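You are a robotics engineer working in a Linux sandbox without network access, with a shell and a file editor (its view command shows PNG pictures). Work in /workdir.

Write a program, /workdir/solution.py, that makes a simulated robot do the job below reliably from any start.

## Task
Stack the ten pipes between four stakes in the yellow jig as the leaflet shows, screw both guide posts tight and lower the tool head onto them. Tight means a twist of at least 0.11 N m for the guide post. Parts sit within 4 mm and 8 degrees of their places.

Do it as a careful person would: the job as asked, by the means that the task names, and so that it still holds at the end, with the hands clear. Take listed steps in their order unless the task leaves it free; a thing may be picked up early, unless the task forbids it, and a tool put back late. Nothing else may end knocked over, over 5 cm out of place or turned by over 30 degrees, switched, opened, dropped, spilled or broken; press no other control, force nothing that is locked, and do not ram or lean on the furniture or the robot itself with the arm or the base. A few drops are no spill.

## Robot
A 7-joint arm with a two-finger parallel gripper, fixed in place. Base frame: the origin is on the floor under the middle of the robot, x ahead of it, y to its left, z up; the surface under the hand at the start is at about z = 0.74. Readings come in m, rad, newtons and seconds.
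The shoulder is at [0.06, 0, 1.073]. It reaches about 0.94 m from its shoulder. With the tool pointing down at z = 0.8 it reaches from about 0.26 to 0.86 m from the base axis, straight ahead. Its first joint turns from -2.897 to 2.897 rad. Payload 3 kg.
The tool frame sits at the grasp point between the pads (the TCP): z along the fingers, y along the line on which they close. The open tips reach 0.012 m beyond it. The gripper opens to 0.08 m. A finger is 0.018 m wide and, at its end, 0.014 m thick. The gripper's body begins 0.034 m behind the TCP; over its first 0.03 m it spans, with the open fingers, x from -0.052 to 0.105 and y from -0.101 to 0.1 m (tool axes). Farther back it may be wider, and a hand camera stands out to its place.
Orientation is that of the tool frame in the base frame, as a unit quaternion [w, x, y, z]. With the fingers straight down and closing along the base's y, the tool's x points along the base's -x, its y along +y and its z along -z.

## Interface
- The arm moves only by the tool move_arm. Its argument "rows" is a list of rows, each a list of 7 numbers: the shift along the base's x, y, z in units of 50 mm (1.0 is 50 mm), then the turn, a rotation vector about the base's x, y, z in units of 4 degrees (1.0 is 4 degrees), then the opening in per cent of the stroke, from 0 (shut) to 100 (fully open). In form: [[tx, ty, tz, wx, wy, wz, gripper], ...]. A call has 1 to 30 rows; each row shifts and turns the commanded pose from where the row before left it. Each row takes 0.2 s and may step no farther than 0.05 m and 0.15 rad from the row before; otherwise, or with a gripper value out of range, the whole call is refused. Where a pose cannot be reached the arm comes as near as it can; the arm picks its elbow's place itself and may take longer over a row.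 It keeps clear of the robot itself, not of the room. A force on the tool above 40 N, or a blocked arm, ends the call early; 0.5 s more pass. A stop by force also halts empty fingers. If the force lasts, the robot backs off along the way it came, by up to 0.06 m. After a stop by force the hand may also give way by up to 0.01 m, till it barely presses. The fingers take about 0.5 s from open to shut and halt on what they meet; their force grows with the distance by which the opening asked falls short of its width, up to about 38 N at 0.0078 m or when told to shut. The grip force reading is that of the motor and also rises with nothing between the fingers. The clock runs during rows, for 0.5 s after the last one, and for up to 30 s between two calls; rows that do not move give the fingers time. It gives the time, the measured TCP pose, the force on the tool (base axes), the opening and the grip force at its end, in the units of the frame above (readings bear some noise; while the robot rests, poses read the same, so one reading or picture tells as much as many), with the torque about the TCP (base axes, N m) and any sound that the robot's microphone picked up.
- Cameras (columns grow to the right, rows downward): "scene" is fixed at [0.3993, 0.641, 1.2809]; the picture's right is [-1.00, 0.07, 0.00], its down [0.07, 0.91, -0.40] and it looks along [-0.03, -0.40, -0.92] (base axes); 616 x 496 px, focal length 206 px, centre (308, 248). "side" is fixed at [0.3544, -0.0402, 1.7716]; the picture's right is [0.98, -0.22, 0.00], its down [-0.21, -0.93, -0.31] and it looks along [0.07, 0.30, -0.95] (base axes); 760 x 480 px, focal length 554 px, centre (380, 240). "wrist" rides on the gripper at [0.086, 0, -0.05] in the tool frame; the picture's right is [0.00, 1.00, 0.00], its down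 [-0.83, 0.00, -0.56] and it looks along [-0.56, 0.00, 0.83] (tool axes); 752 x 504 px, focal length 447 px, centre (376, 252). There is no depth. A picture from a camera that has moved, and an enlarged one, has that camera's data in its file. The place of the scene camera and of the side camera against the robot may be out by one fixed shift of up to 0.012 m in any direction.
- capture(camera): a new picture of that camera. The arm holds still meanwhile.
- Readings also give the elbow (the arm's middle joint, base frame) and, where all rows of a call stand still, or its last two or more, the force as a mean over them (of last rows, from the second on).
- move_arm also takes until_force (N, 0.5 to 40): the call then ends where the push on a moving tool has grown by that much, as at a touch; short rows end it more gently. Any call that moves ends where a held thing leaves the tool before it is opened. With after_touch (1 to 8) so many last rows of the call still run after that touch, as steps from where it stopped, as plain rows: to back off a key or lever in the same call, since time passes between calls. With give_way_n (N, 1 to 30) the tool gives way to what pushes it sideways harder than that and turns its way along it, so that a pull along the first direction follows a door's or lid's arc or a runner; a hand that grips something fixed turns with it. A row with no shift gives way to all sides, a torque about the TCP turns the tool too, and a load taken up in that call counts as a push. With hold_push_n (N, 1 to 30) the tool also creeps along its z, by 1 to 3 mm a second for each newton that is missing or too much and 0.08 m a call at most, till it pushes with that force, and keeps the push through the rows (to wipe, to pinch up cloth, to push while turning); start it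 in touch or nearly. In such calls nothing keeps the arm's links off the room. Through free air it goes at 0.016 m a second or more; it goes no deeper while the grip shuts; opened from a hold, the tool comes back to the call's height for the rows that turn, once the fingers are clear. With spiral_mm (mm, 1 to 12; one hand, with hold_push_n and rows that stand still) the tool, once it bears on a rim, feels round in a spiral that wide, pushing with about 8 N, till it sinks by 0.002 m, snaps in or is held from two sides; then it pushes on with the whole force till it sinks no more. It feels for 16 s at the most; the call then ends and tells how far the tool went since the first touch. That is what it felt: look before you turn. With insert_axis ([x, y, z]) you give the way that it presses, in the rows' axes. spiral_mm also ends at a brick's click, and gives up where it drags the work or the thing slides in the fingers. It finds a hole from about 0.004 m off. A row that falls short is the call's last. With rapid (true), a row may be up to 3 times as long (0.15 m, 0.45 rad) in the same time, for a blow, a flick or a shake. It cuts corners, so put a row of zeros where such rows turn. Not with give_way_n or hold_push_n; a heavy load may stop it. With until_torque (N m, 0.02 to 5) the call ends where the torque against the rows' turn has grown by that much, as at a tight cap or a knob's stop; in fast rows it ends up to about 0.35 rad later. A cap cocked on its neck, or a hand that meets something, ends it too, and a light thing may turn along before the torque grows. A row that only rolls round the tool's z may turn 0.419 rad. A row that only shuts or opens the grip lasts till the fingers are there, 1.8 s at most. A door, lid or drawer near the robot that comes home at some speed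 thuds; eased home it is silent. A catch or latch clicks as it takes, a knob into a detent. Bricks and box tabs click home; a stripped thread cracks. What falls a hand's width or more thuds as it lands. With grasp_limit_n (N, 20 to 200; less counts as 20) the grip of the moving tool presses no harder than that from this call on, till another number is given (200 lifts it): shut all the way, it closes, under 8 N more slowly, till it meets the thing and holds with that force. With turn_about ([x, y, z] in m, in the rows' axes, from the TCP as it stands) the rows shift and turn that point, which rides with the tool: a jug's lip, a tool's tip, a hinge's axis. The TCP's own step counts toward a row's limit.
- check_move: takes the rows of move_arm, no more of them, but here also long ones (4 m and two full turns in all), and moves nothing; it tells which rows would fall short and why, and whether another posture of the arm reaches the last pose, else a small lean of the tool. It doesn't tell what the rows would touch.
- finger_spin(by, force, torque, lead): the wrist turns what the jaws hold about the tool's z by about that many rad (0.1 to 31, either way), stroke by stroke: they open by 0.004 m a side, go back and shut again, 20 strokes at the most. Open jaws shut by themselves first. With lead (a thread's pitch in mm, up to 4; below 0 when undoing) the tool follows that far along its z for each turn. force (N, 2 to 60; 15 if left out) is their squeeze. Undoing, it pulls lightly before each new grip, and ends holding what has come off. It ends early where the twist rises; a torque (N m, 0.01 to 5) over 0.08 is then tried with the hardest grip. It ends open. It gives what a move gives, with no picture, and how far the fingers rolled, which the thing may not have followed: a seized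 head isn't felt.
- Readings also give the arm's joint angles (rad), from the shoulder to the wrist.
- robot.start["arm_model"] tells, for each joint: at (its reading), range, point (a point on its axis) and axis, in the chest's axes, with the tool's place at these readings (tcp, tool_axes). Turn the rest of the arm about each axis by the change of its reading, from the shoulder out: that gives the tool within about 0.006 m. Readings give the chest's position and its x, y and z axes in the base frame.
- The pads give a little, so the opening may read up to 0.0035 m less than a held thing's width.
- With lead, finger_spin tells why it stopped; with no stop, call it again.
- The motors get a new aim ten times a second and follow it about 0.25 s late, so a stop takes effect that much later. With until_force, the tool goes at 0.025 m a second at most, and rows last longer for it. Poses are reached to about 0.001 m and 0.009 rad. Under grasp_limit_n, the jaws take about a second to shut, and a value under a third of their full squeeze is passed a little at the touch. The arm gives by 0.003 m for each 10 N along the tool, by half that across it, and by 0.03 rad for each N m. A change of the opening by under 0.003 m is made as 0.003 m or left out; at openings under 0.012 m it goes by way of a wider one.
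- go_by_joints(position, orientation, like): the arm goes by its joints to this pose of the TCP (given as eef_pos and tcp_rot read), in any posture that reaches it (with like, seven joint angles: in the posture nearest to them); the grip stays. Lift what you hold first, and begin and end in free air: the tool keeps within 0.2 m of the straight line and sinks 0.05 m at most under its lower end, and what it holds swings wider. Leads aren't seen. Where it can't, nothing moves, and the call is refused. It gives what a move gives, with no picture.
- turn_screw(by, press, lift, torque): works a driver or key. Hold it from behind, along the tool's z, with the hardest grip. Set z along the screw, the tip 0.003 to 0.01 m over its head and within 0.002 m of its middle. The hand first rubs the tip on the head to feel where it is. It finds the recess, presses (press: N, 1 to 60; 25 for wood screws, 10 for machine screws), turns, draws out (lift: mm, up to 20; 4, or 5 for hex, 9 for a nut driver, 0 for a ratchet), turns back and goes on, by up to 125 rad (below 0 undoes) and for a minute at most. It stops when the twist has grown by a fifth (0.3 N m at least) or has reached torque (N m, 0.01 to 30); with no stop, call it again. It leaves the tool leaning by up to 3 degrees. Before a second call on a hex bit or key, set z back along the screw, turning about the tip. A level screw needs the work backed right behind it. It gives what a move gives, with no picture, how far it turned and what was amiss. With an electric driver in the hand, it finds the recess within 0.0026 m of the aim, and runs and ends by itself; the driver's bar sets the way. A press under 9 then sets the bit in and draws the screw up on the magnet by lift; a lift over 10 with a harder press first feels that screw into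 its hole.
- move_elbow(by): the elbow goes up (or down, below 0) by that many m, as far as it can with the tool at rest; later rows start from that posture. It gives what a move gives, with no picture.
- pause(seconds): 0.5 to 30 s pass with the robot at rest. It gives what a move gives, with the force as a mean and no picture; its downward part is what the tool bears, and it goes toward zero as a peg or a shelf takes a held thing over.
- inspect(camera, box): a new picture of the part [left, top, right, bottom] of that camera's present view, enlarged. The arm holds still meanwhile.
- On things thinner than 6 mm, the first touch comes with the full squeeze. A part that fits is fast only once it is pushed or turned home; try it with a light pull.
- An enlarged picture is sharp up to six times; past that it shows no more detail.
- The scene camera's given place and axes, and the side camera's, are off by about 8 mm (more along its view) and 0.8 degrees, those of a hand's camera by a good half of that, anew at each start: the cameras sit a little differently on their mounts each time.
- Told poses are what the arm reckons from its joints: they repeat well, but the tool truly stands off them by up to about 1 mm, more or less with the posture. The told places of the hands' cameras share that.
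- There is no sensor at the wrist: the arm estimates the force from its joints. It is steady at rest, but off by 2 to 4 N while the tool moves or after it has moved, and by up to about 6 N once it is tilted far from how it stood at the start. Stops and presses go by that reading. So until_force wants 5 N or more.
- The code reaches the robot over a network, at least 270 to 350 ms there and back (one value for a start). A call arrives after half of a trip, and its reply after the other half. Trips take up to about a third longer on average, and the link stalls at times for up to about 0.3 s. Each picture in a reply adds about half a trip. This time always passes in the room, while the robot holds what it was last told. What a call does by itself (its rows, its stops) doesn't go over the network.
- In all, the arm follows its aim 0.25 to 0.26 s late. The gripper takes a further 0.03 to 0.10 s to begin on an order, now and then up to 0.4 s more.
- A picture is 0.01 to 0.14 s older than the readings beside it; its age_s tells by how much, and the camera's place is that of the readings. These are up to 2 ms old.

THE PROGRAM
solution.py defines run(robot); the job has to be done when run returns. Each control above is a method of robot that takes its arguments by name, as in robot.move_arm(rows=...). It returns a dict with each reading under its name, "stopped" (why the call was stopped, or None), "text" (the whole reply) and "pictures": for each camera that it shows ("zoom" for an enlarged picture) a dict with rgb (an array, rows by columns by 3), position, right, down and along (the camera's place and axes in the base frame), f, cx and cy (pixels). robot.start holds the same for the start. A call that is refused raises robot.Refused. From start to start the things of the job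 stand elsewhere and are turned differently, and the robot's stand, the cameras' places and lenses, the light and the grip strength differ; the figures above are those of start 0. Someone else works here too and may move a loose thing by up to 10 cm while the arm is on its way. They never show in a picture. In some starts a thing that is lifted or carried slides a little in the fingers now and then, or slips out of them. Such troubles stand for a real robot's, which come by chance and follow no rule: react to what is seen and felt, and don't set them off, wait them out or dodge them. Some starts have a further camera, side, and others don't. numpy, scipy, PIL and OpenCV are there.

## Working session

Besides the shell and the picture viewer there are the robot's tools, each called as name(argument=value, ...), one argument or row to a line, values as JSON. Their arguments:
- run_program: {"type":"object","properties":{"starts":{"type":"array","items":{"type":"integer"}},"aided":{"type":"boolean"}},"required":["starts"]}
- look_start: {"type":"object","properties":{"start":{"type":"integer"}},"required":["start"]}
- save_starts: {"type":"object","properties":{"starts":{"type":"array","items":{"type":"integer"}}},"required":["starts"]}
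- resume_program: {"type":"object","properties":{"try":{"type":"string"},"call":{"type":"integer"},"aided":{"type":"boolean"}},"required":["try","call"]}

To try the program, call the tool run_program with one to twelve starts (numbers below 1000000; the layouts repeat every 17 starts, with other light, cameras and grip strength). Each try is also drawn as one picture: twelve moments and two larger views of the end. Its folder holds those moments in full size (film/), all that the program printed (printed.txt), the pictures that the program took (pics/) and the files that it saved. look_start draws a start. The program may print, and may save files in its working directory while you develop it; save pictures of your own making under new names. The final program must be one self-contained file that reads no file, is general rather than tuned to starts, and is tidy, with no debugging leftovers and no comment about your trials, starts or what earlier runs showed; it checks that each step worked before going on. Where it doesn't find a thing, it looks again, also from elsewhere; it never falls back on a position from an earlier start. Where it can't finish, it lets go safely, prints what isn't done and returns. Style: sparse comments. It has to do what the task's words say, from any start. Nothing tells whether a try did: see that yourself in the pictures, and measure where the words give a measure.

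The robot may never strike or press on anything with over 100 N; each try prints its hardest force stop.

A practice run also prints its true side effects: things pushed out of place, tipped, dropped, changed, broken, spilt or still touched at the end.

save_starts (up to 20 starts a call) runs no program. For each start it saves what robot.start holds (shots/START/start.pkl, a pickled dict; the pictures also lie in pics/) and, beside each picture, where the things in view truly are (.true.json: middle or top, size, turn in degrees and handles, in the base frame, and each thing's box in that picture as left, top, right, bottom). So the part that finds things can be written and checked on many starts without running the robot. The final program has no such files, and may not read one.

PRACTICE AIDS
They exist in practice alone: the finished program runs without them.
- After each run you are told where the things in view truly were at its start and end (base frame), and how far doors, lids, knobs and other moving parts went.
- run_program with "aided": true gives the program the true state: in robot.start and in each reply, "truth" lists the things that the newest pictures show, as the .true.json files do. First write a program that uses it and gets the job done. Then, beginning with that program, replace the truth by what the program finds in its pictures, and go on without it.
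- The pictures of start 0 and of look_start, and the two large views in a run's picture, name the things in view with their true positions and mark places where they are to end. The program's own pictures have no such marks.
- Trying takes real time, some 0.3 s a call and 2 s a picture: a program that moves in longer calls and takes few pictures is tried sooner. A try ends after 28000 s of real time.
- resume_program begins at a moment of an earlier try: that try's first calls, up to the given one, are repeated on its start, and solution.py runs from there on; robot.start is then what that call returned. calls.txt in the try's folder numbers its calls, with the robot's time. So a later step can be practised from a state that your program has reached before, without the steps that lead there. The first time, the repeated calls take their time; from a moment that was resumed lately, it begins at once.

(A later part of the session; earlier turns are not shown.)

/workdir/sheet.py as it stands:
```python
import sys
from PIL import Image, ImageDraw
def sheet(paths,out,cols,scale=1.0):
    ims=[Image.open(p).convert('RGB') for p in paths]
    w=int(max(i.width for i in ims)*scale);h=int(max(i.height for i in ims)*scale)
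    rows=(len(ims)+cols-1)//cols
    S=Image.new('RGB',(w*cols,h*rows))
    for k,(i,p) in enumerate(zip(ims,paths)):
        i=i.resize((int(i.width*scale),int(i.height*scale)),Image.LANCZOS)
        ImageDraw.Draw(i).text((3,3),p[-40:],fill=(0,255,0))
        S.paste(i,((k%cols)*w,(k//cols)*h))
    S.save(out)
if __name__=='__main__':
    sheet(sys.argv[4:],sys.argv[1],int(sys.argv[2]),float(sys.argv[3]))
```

View /workdir/v/a.png

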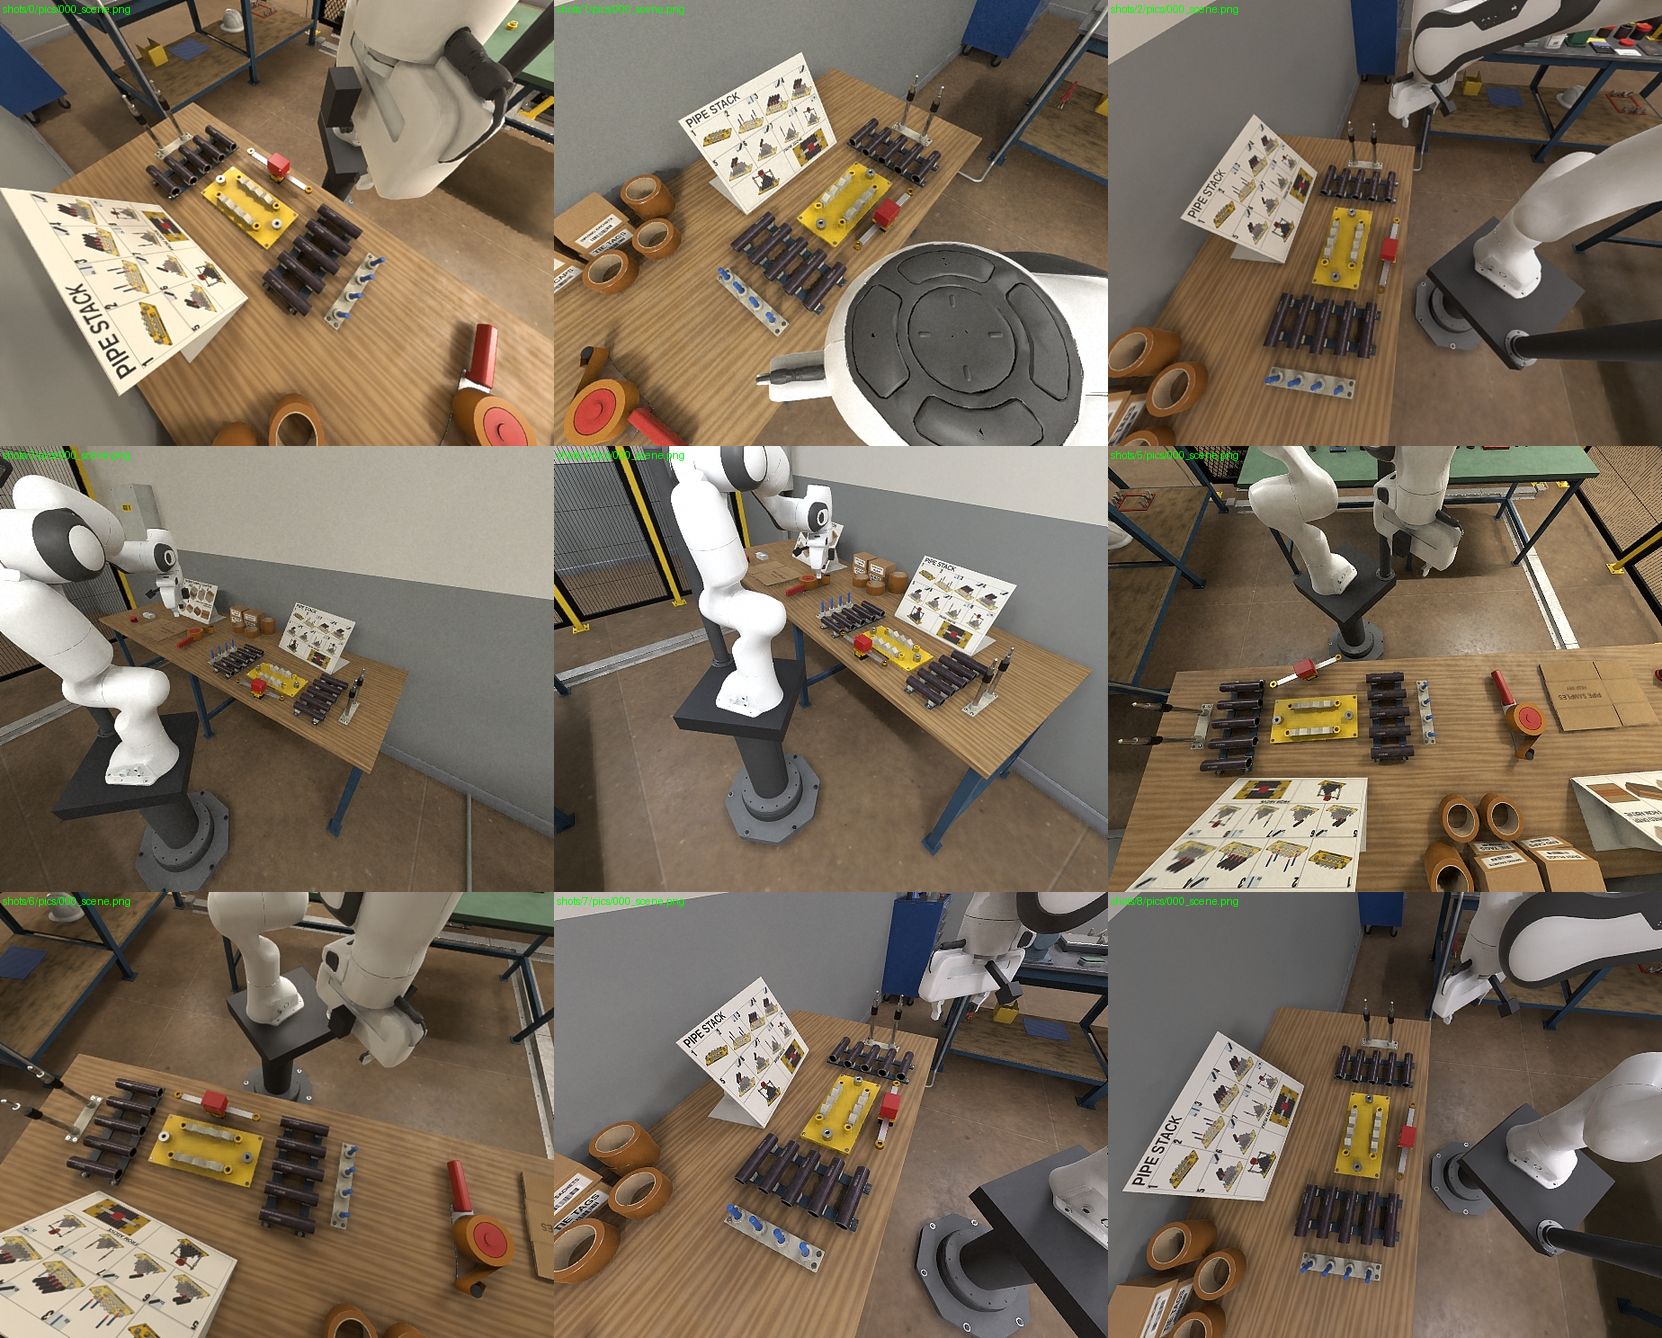

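View /workdir/v/c.png

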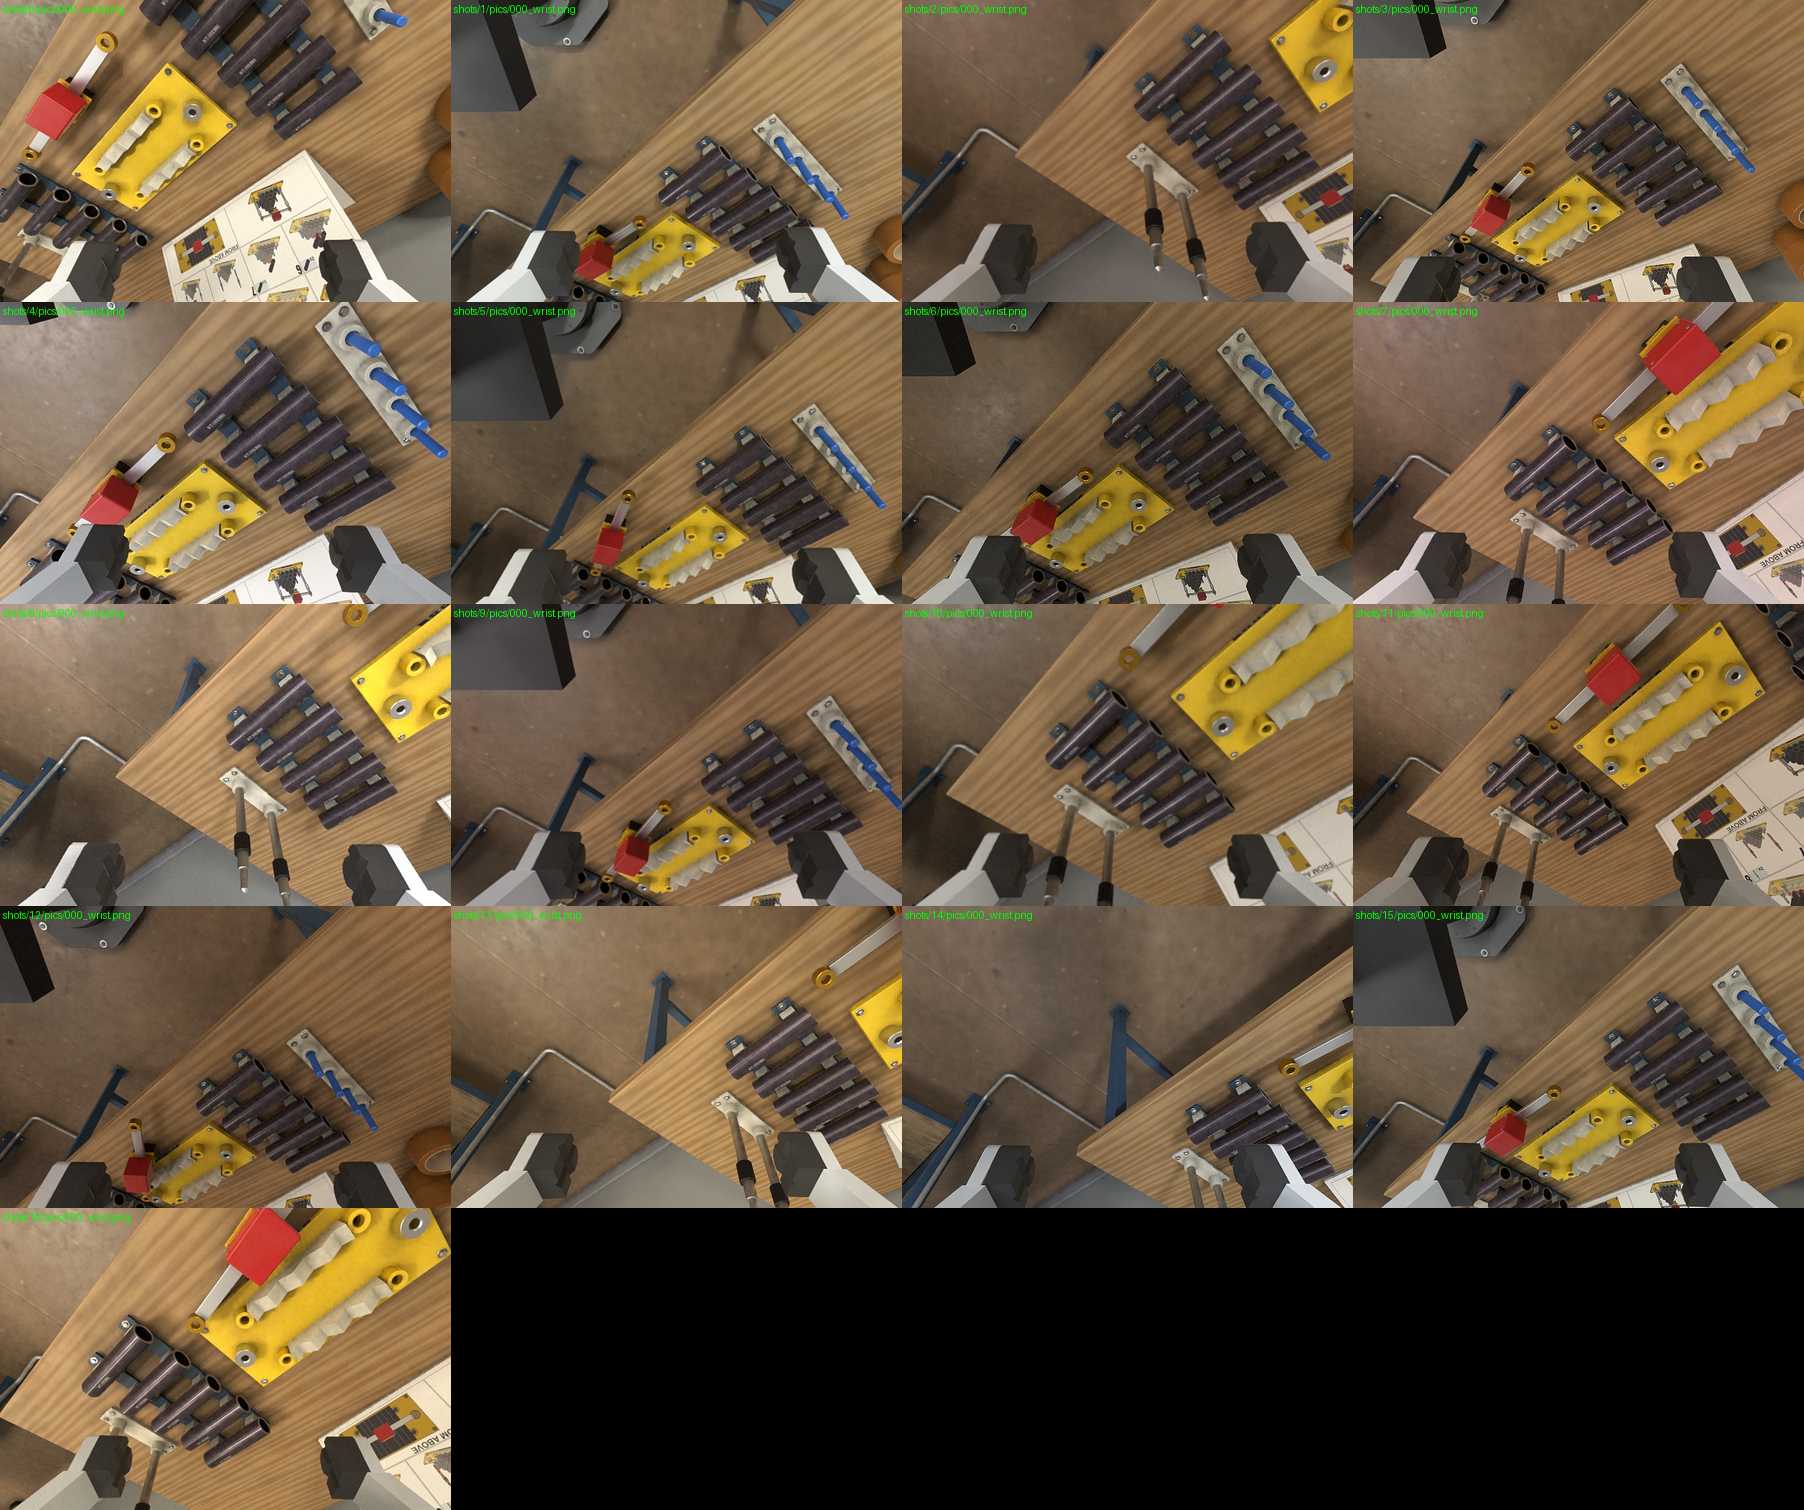

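```bash
cd /workdir; cat > lib0.py <<'E'
import numpy as np, cv2, pickle
from scipy.spatial.transform import Rotation as Rot
def quat_R(q): return Rot.from_quat([q[1],q[2],q[3],q[0]]).as_matrix()
def toolR(yaw,pitch=0.0):
    c,s=np.cos(yaw),np.sin(yaw)
    R=np.array([[-c,-s,0],[-s,c,0],[0,0,-1.0]])
    return R@Rot.from_rotvec([0,-pitch,0]).as_matrix()
class Arm:
    def __init__(s,robot):
        s.r=robot; s.last=robot.start
        s.p=np.array(robot.start['eef_pos']); s.R=quat_R(robot.start['tcp_rot']); s.g=100
    def go(s,p=None,R=None,g=None,step=0.04,hold=1,**kw):
        p=s.p if p is None else np.array(p,float); R=s.R if R is None else R
        if g is not None: s.g=g
        d=p-s.p; w=Rot.from_matrix(R@s.R.T).as_rotvec()
        n=int(max(1,np.ceil(np.linalg.norm(d)/step),np.ceil(np.linalg.norm(w)/0.14)))
        rows=[list(d/n/0.05)+list(np.degrees(w)/n/4)+[s.g]]*n+[[0]*6+[s.g]]*hold
        while rows:
            s.last=s.r.move_arm(rows=rows[:30],**kw); rows=rows[30:]
        s.p,s.R=p,R
        print('go',np.round(p,4),'->',s.last['eef_pos'],'rot err',np.round(np.degrees(Rot.from_matrix(quat_R(s.last['tcp_rot'])@R.T).as_rotvec()),2),s.last['stopped'],s.last['time'],s.last['contact_force'],list(s.last.get('pictures',{})))
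        return s.last
E
cat lib0.py > solution.py; cat >> solution.py <<'E'
def run(robot):
    a=Arm(robot)
    J=np.array([0.4755,0.3235,0]); U=np.array([1,-1,0])/2**.5; V=np.array([1,1,0])/2**.5; Z=np.array([0,0,1.])
    P=lambda u,v,z: J+u*U+v*V+z*Z
    d=np.radians
    a.go(P(0,0.0,1.12),toolR(d(45),d(15)))
    print(a.last['text'])
    r=robot.capture(camera='wrist'); print(r['text']); print(r.keys())
    r=robot.inspect(camera='wrist',box=[150,200,600,500]); print(r['text']); print({k:v for k,v in r['pictures']['zoom'].items() if k!='rgb'}, r['pictures']['zoom']['rgb'].shape)
    a.go(P(0,0.0,1.12),toolR(d(45),d(0)))
    robot.capture(camera='wrist')
    a.go(P(0,-0.08,1.0),toolR(d(45),d(0)))
    robot.capture(camera='wrist')
    a.go(P(0,-0.18,0.92),toolR(d(45),d(0)))
    robot.capture(camera='wrist')
    a.go(P(0.28,-0.1,1.05),toolR(d(-45),d(0)))
    robot.capture(camera='wrist')
    a.go(P(0.25,-0.0,0.95),toolR(d(-45),d(20)))
    robot.capture(camera='wrist')
    a.go(P(0.2,-0.05,1.05),toolR(d(-45),d(0)))
    a.go(P(-0.1,-0.05,1.05),toolR(d(45),d(0)))
    a.go(P(-0.3,-0.0,0.92),toolR(d(135),d(0)))
    robot.capture(camera='wrist')
E
```

```text
(no output)
```

run_program(
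  starts=[0],
)

```text
start 0: the program ran to its end; ended at 26 s after 17 calls; force stops 0; side effects: none; picture: runs/002_start0/film.png
truly, at the start (base frame, m): short pipe middle [0.204, 0.414, 0.771], turned 45.0 degrees; short pipe middle [0.574, 0.044, 0.771], turned 45.0 degrees; short pipe middle [0.247, 0.462, 0.771], turned 45.0 degrees; short pipe middle [0.616, 0.093, 0.771], turned 45.0 degrees; short pipe middle [0.289, 0.51, 0.771], turned 45.0 degrees; short pipe middle [0.662, 0.137, 0.771], turned 45.0 degrees; short pipe middle [0.337, 0.553, 0.771], turned 45.0 degrees; short pipe middle [0.705, 0.185, 0.771], turned 45.0 degrees; short pipe middle [0.379, 0.601, 0.771], turned 45.0 degrees; short pipe middle [0.757, 0.223, 0.771], turned 45.0 degrees; blue stake middle [0.136, 0.546, 0.783], turned -45.0 degrees; blue stake middle [0.175, 0.585, 0.783], turned -45.0 degrees; blue stake middle [0.214, 0.624, 0.783], turned -45.0 degrees; blue stake middle [0.253, 0.663, 0.783], turned -45.0 degrees; red tool head middle [0.371, 0.219, 0.783], turned -44.0 degrees; guide post middle [0.728, 0.007, 0.854], turned -45.0 degrees
truly, at the end (base frame, m): short pipe middle [0.204, 0.414, 0.771], turned 45.0 degrees; short pipe middle [0.574, 0.044, 0.771], turned 45.0 degrees; short pipe middle [0.247, 0.462, 0.771], turned 45.0 degrees; short pipe middle [0.616, 0.093, 0.771], turned 45.0 degrees; short pipe middle [0.289, 0.51, 0.771], turned 45.0 degrees; short pipe middle [0.662, 0.137, 0.771], turned 45.0 degrees; short pipe middle [0.337, 0.553, 0.771], turned 45.0 degrees; short pipe middle [0.705, 0.185, 0.771], turned 45.0 degrees; short pipe middle [0.379, 0.601, 0.771], turned 45.0 degrees; short pipe middle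 [0.757, 0.223, 0.771], turned 45.0 degrees; blue stake middle [0.136, 0.546, 0.783], turned -45.0 degrees; blue stake middle [0.175, 0.585, 0.783], turned -45.0 degrees; blue stake middle [0.214, 0.624, 0.783], turned -45.0 degrees; blue stake middle [0.253, 0.663, 0.783], turned -45.0 degrees; red tool head middle [0.371, 0.219, 0.783], turned -44.0 degrees; guide post middle [0.728, 0.007, 0.854], turned -45.0 degrees
go [0.4755 0.3235 1.12  ] -> [0.4752, 0.3242, 1.1205] rot err [ 0.01 -0.04  0.06] None 2.1 [-0.8, -0.5, 0.2] []
time: 2.1
eef_pos: [0.4752, 0.3242, 1.1205]
tcp_rot: [0.121, -0.38, 0.916, 0.05]
contact_force: [-0.8, -0.5, 0.2]
ft_torque: [0.05, -0.11, 0.01]
width: 0.0801
gripper_force: 0.0
joint angles: [0.963, -0.237, -0.293, 2.271, -0.051, 0.84, -0.089]
elbow: [0.081, -0.0119, 1.3991]
joints allow a turn about the tool's z of: [2.269, -4.189]
chest position: [-0.0003, 0.0001, 1.0731]
chest axes: [[1.0, -0.0001, 0.0], [0.0001, 1.0, 0.0], [0.0, 0.0, 1.0]]
taken
dict_keys(['stopped', 'text', 'taken', 'pictures'])
1.67 times; it has an f, cx and cy of its own
{'position': array([0.4076, 0.2557, 1.1473]), 'right': array([-0.7078,  0.7064,  0.    ]), 'down': array([0.462 , 0.4629, 0.7565]), 'along': array([ 0.5345,  0.5354, -0.654 ]), 'f': 747.1, 'cx': 377.7, 'cy': 88.2, 'age_s': 0.109} (504, 752, 3)
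go [0.4755 0.3235 1.12  ] -> [0.4755, 0.324, 1.12] rot err [0.11 0.04 0.13] None 4.6 [-1.8, 0.1, -0.2] []
go [0.4189 0.2669 1.    ] -> [0.4188, 0.2669, 1.0004] rot err [ 0.26 -0.02  0.13] None 6.9 [-1.5, -1.4, 0.4] []
go [0.3482 0.1962 0.92  ] -> [0.3476, 0.1969, 0.9205] rot err [ 0.26 -0.02  0.13] None 9.3 [-0.3, 0.0, 0.3] []
go [0.6028 0.0548 1.05  ] -> [0.6022, 0.0548, 1.0501] rot err [ 0.04  0.11 -0.03] None 13.2 [-1.0, -0.1, -1.0] []
go [0.6523 0.1467 0.95  ] -> [0.6519, 0.1475, 0.9496] rot err [-0.14  0.11 -0.04] None 15.8 [-0.9, 0.6, -0.1] []
go [0.5816 0.1467 1.05  ] -> [0.5812, 0.1476, 1.0498] rot err [ 0.21 -0.09 -0.03] None 18.1 [-0.6, -0.9, -0.2] []
go [0.3694 0.3589 1.05  ] -> [0.3689, 0.3595, 1.0499] rot err [-0.04  0.11  0.13] None 21.5 [-1.9, -0.3, 0.5] []
go [0.2634 0.5356 0.92  ] -> [0.263, 0.5358, 0.92] rot err [-0.04 -0.11  0.18] None 25.0 [-1.7, 1.3, 0.0] []
```

```bash
cd /workdir; ls -R runs/002_start0; cat runs/002_start0/calls.txt | cut -c1-200
```

```text
runs/002_start0:
calls.txt
film
film.png
pics
printed.txt
solution.py

runs/002_start0/film:
00_0s.png
01_0s.png
02_7s.png
03_7s.png
04_7s.png
05_13s.png
06_13s.png
07_22s.png
08_22s.png
09_22s.png
10_26s.png
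11_26s.png

runs/002_start0/pics:
000_scene.json
000_scene.png
000_side.json
000_side.png
000_wrist.json
000_wrist.png
002_wrist.json
002_wrist.png
003_zoom.json
003_zoom.png
005_wrist.json
005_wrist.png
008_wrist.json
008_wrist.png
010_wrist.json
010_wrist.png
013_wrist.json
013_wrist.png
015_wrist.json
015_wrist.png
020_wrist.json
020_wrist.png
1 2.1 s move_arm
2 2.5 s capture
3 3.0 s inspect
4 4.6 s move_arm
5 5.0 s capture
6 6.9 s move_arm
7 7.3 s capture
8 9.3 s move_arm
9 9.6 s capture
10 13.2 s move_arm
11 13.6 s capture
12 15.8 s move_arm
13 16.1 s capture
14 18.1 s move_arm
15 21.5 s move_arm
16 25.0 s move_arm
17 25.3 s capture
```

View /workdir/runs/002_start0/pics/002_wrist.png

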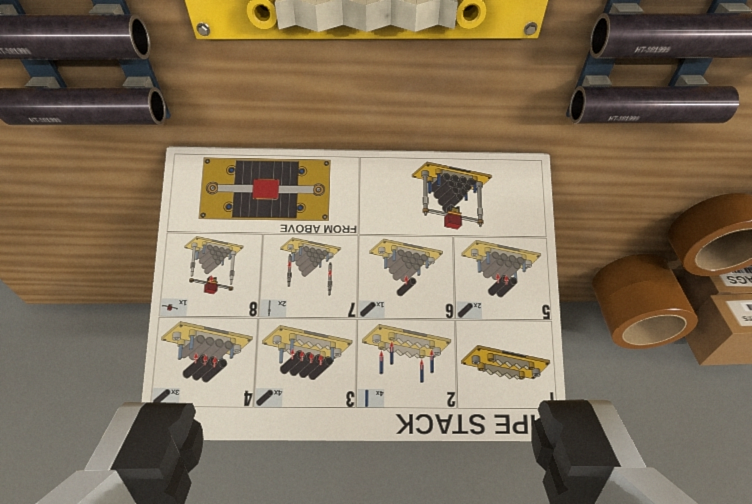

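View /workdir/runs/002_start0/pics/003_zoom.png

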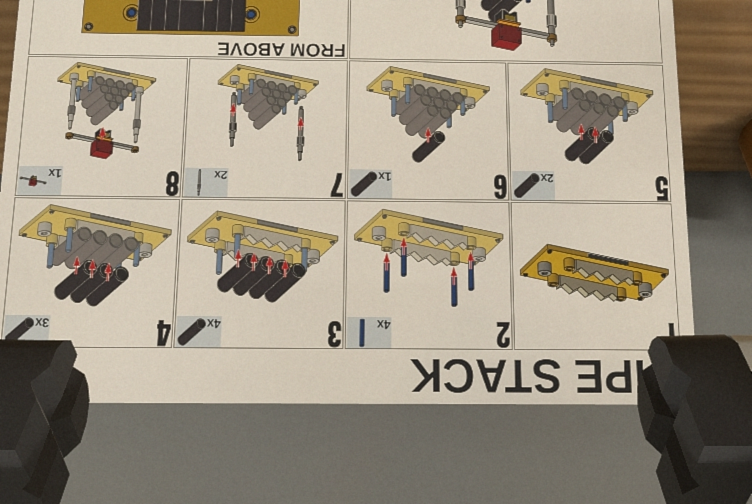

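```bash
cd /workdir; python3 sheet.py v/a.png 2 1 runs/002_start0/pics/{005,008,010,013,015,020}_wrist.png
```

```text
(no output)
```

View /workdir/v/a.png

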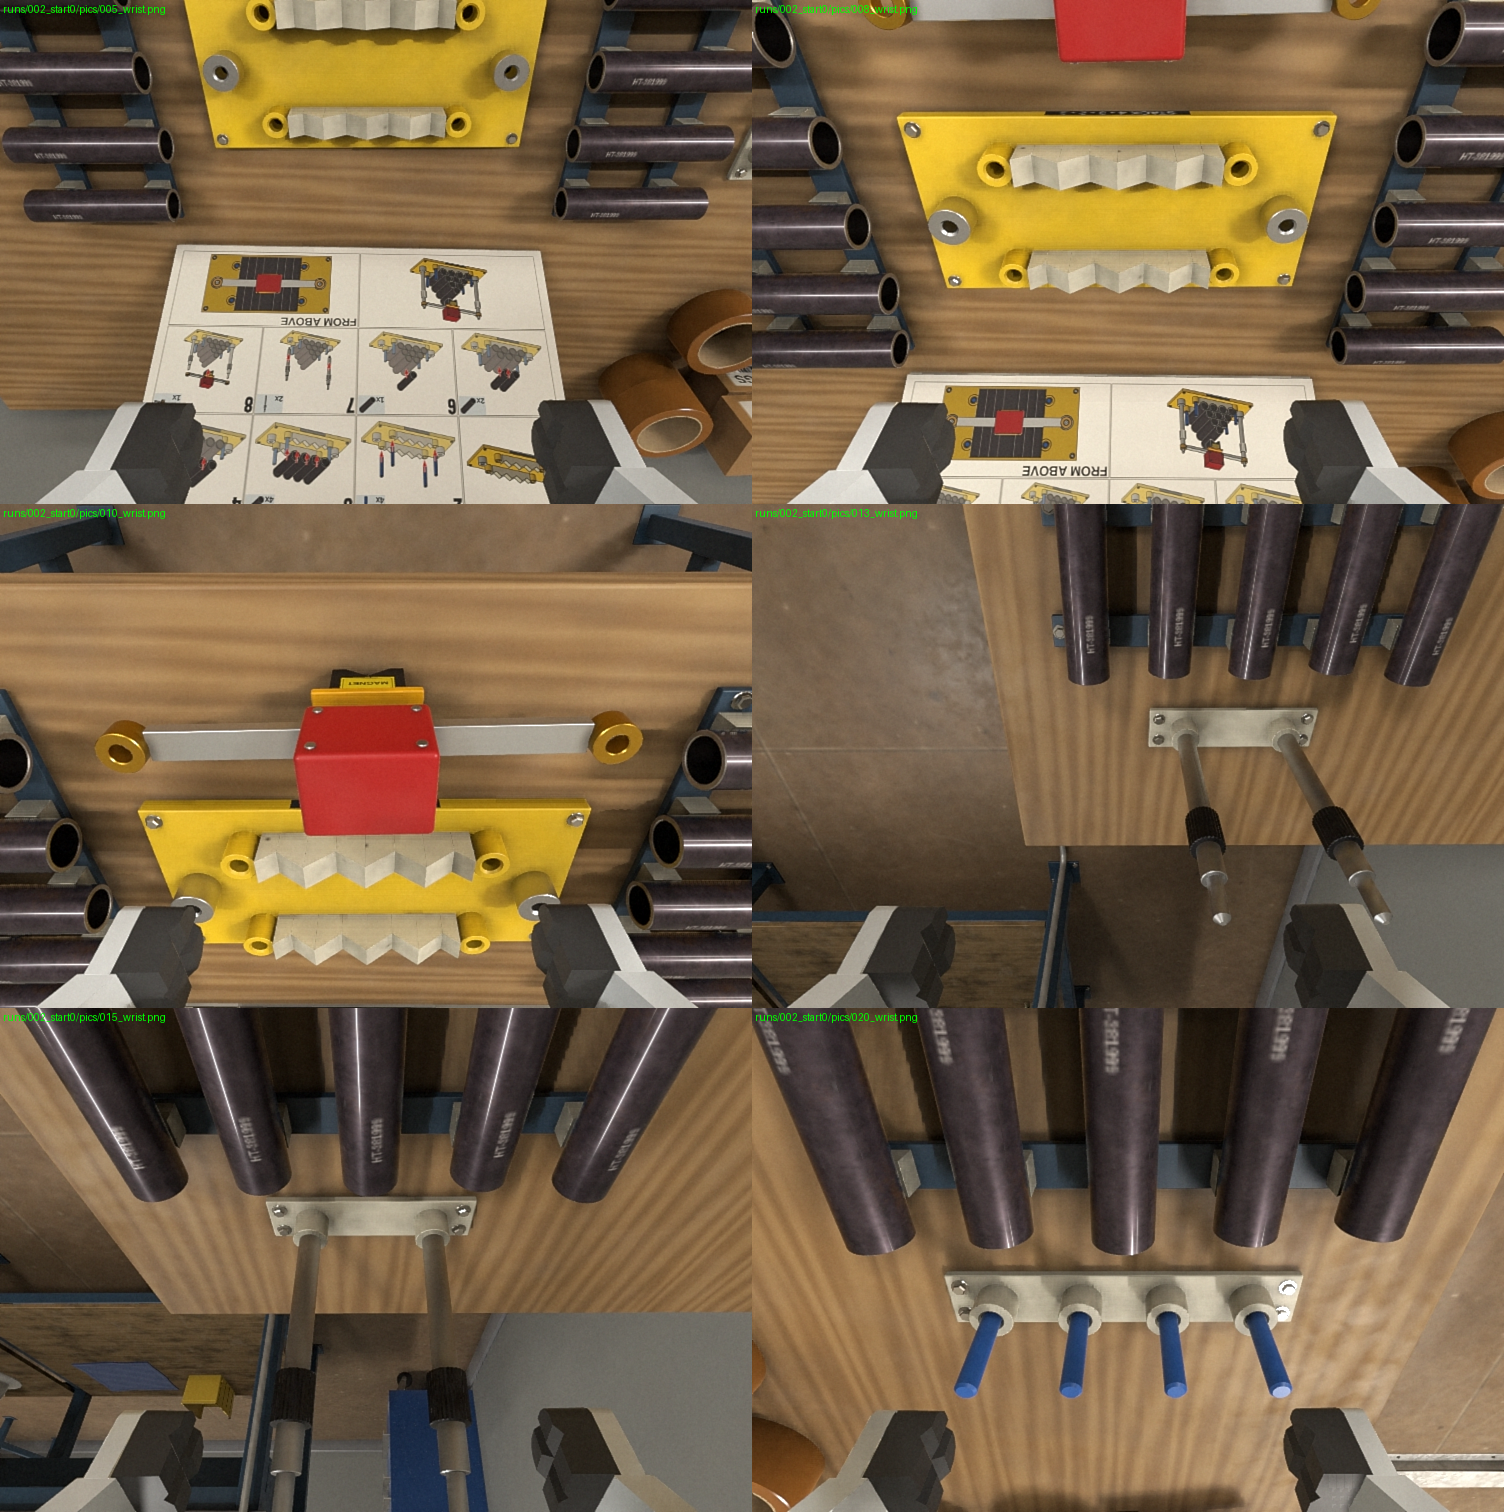

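```bash
cd /workdir; cat lib0.py > solution.py; cat >> solution.py <<'E'
def run(robot):
    a=Arm(robot)
    J=np.array([0.4755,0.3235,0]); U=np.array([1,-1,0])/2**.5; V=np.array([1,1,0])/2**.5; Z=np.array([0,0,1.])
    P=lambda u,v,z: J+u*U+v*V+z*Z
    d=np.radians
    log=[]
    def cap(tag,box=None):
        r=robot.capture(camera='wrist') if box is None else robot.inspect(camera='wrist',box=box)
        p=list(r['pictures'].values())[0]
        log.append(dict(tag=tag,pic=p,pos=a.last['eef_pos'],rot=a.last['tcp_rot'],q=a.last['joint angles']))
    def view(target,yaw,pitch,dist):
        R=toolR(d(yaw),d(pitch))
        along=R@np.array([-0.5622,0,0.827]); c=target-along*dist
        a.go(c-R@np.array([0.086,0,-0.05]),R,hold=2)
    a.go(P(0,0.0,1.12),toolR(d(45),d(15)))
    cap('leaf1',[360,150,560,240]); cap('leaf2',[170,150,360,240]); cap('leaf3',[160,230,360,320])
    for yaw,pitch,dist in [(45,0,.3),(45,-25,.28),(0,-10,.3),(-45,-10,.33),(90,-10,.3),(135,-10,.3),(180,-25,.33),(45,-10,.22)]:
        view(P(0,0,0.76),yaw,pitch,dist); cap('jig')
    view(P(0,-0.148,0.78),45,10,.22); cap('head')
    view(P(0,-0.148,0.78),45,35,.25); cap('head')
    view(P(0,-0.148,0.78),45,-30,.25); cap('head')
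    view(P(0,-0.148,0.78),135,10,.3); cap('head')
    a.go(P(0.1,-0.1,1.1),toolR(d(0),0))
    a.go(P(0.28,-0.0,1.03),toolR(d(-45),d(20))); cap('post')
    a.go(P(0.28,-0.0,0.96),toolR(d(-45),d(35))); cap('post'); cap('post',[200,100,550,335]); cap('post',[200,270,550,504])
    a.go(P(0.3,-0.08,1.05),toolR(d(-15),d(10))); cap('post')
    a.go(P(0.38,-0.14,1.05),toolR(d(45),d(10))); cap('post')
    a.go(P(0.26,-0.03,1.05),toolR(d(45),d(-10))); cap('rack')
    a.go(P(-0.26,-0.03,1.05),toolR(d(45),d(-10))); cap('rack')
    view(P(-0.397,0,0.78),135,0,.22); cap('stake')
    view(P(-0.397,0,0.78),90,0,.24); cap('stake')
    view(P(-0.397,0,0.78),135,25,.22); cap('stake')
    pickle.dump(log,open('log.pkl','wb'))
E
```

```text
(no output)
```

run_program(
  starts=[0],
)

```text
start 0: the program ran to its end; ended at 78 s after 49 calls; force stops 0; side effects: none; picture: runs/003_start0/film.png
truly, at the start (base frame, m): short pipe middle [0.204, 0.414, 0.771], turned 45.0 degrees; short pipe middle [0.574, 0.044, 0.771], turned 45.0 degrees; short pipe middle [0.247, 0.462, 0.771], turned 45.0 degrees; short pipe middle [0.616, 0.093, 0.771], turned 45.0 degrees; short pipe middle [0.289, 0.51, 0.771], turned 45.0 degrees; short pipe middle [0.662, 0.137, 0.771], turned 45.0 degrees; short pipe middle [0.337, 0.553, 0.771], turned 45.0 degrees; short pipe middle [0.705, 0.185, 0.771], turned 45.0 degrees; short pipe middle [0.379, 0.601, 0.771], turned 45.0 degrees; short pipe middle [0.757, 0.223, 0.771], turned 45.0 degrees; blue stake middle [0.136, 0.546, 0.783], turned -45.0 degrees; blue stake middle [0.175, 0.585, 0.783], turned -45.0 degrees; blue stake middle [0.214, 0.624, 0.783], turned -45.0 degrees; blue stake middle [0.253, 0.663, 0.783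], turned -45.0 degrees; red tool head middle [0.371, 0.219, 0.783], turned -44.0 degrees; guide post middle [0.728, 0.007, 0.854], turned -45.0 degrees
truly, at the end (base frame, m): short pipe middle [0.204, 0.414, 0.771], turned 45.0 degrees; short pipe middle [0.574, 0.044, 0.771], turned 45.0 degrees; short pipe middle [0.247, 0.462, 0.771], turned 45.0 degrees; short pipe middle [0.616, 0.093, 0.771], turned 45.0 degrees; short pipe middle [0.289, 0.51, 0.771], turned 45.0 degrees; short pipe middle [0.662, 0.137, 0.771], turned 45.0 degrees; short pipe middle [0.337, 0.553, 0.771], turned 45.0 degrees; short pipe middle [0.705, 0.185, 0.771], turned 45.0 degrees; short pipe middle [0.379, 0.601, 0.771], turned 45.0 degrees; short pipe middle [0.757, 0.223, 0.771], turned 45.0 degrees; blue stake middle [0.136, 0.546, 0.783], turned -45.0 degrees; blue stake middle [0.175, 0.585, 0.783], turned -45.0 degrees; blue stake middle [0.214, 0.624, 0.783], turned -45.0 degrees; blue stake middle [0.253, 0.663, 0.783], turned -45.0 degrees; red tool head middle [0.371, 0.219, 0.783], turned -44.0 degrees; guide post middle [0.728, 0.007, 0.854], turned -45.0 degrees
 0.2653, 0.9589] rot err [-0.02 -0.26  0.18] None 5.9 [-0.4, -0.3, -0.9] []
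go [0.484  0.332  0.9547] -> [0.4833, 0.3321, 0.9552] rot err [ 0.1  -0.2   0.17] None 8.5 [-2.6, 0.0, 0.2] []
go [0.4285 0.3235 0.9694] -> [0.4285, 0.3235, 0.9703] rot err [0.24 0.21 0.09] None 11.5 [0.0, -1.0, -1.6] []
go [0.4336 0.3654 0.9968] -> [0.4332, 0.3654, 0.9977] rot err [0.19 0.23 0.12] None 14.4 [-0.6, -0.2, -0.5] []
go [0.4755 0.2765 0.9694] -> [0.4757, 0.2776, 0.9705] rot err [0.02 0.1  0.24] None 19.6 [-1.1, 0.2, -2.1] []
go [0.5087 0.2903 0.9694] -> [0.5087, 0.2912, 0.9705] rot err [-0.01  0.2   0.15] None 22.6 [-0.3, 1.5, -0.2] []
go [0.4715 0.3235 1.0041] -> [0.4713, 0.3238, 1.0052] rot err [-0.14 -0.07  0.09] None 25.5 [-1.6, 1.1, 0.3] []
go [0.4655 0.3135 0.8965] -> [0.4648, 0.3137, 0.898] rot err [ 0.01  0.07 -0.01] None 30.6 [-0.9, 0.1, -0.6] []
go [0.3284 0.1764 0.9034] -> [0.3273, 0.1768, 0.905] rot err [ 0.09 -0.02 -0.  ] None 34.2 [0.3, -0.4, 0.5] []
go [0.2757 0.1237 0.8771] -> [0.3243, 0.1739, 0.9037] rot err [-16.72  16.53  -0.12] None 36.1 [-1.1, 0.7, 0.3] []
go [0.3929 0.2409 0.943 ] -> [0.4412, 0.2909, 0.9693] rot err [-16.65  16.5    0.06] None 39.7 [-4.5, 0.9, -0.6] []
go [0.4527 0.137  0.9607] -> [0.5011, 0.1867, 0.9875] rot err [-1.694e+01 -1.678e+01 -1.000e-02] None 44.0 [-2.5, -0.3, -0.2] []
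go [0.4755 0.1821 1.1   ] -> [0.5228, 0.2326, 1.1266] rot err [ 0.   23.65 -0.23] None 49.0 [-2.1, 0.4, 0.0] []
go [0.6735 0.1255 1.03  ] -> [0.7214, 0.1757, 1.0568] rot err [16.82 16.38 -0.02] None 51.5 [-2.3, -0.9, -1.1] []
go [0.6735 0.1255 0.96  ] -> [0.7213, 0.1761, 0.9873] rot err [16.72 16.38 -0.07] None 53.5 [-2.0, -0.7, -0.4] []
go [0.6311 0.0548 1.05  ] -> [0.6789, 0.1049, 1.0768] rot err [ 5.92 22.54 -0.16] None 57.2 [-2.5, 1.1, -1.4] []
go [ 0.6452 -0.0442  1.05  ] -> [0.6935, 0.0061, 1.077] rot err [-1.638e+01  1.664e+01 -1.000e-02] None 60.6 [-2.1, -0.1, -0.4] []
go [0.6381 0.1184 1.05  ] -> [0.6862, 0.1689, 1.0764] rot err [-16.58  16.6   -0.06] None 63.2 [-1.1, 0.8, -0.9] []
go [0.2704 0.4861 1.05  ] -> [0.3184, 0.5367, 1.0766] rot err [-16.51  16.74  -0.08] None 67.5 [-2.5, -0.2, -2.6] []
go [0.2214 0.5776 0.9119] -> [0.2693, 0.6274, 0.9391] rot err [-1.657e+01 -1.649e+01 -1.000e-02] None 71.7 [-1.3, 0.2, -0.5] []
go [0.1948 0.5553 0.9285] -> [0.2426, 0.605, 0.9555] rot err [-23.59  -0.08   0.  ] None 74.6 [-1.0, 0.4, 0.6] []
go [0.2584 0.5406 0.8837] -> [0.3066, 0.5909, 0.911] rot err [-16.75 -16.56  -0.15] None 77.7 [-1.7, 0.1, -0.7] []
```

```bash
cd /workdir; cat > dump.py <<'E'
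import pickle,sys,cv2,os
d=sys.argv[1]
L=pickle.load(open(d+'/log.pkl','rb'))
os.makedirs(d+'/x',exist_ok=True)
for i,l in enumerate(L):
    cv2.imwrite(f"{d}/x/{i:02d}_{l['tag']}.png",l['pic']['rgb'][...,::-1])
E
python3 dump.py runs/003_start0; ls runs/003_start0/x; python3 - <<'E'
from PIL import Image
S=Image.new('RGB',(1504,1008))
for k,n in enumerate(['00_leaf1','01_leaf2','02_leaf3']):
    S.paste(Image.open(f'/workdir/runs/003_start0/x/{n}.png').rotate(180),((k%2)*752,(k//2)*504))
S.save('/workdir/v/a.png')
E
python3 sheet.py v/b.png 2 1 runs/003_start0/x/0[3-8]_jig.png
```

```text
00_leaf1.png
01_leaf2.png
02_leaf3.png
03_jig.png
04_jig.png
05_jig.png
06_jig.png
07_jig.png
08_jig.png
09_jig.png
10_jig.png
11_head.png
12_head.png
13_head.png
14_head.png
15_post.png
16_post.png
17_post.png
18_post.png
19_post.png
20_post.png
21_rack.png
22_rack.png
23_stake.png
24_stake.png
25_stake.png
```

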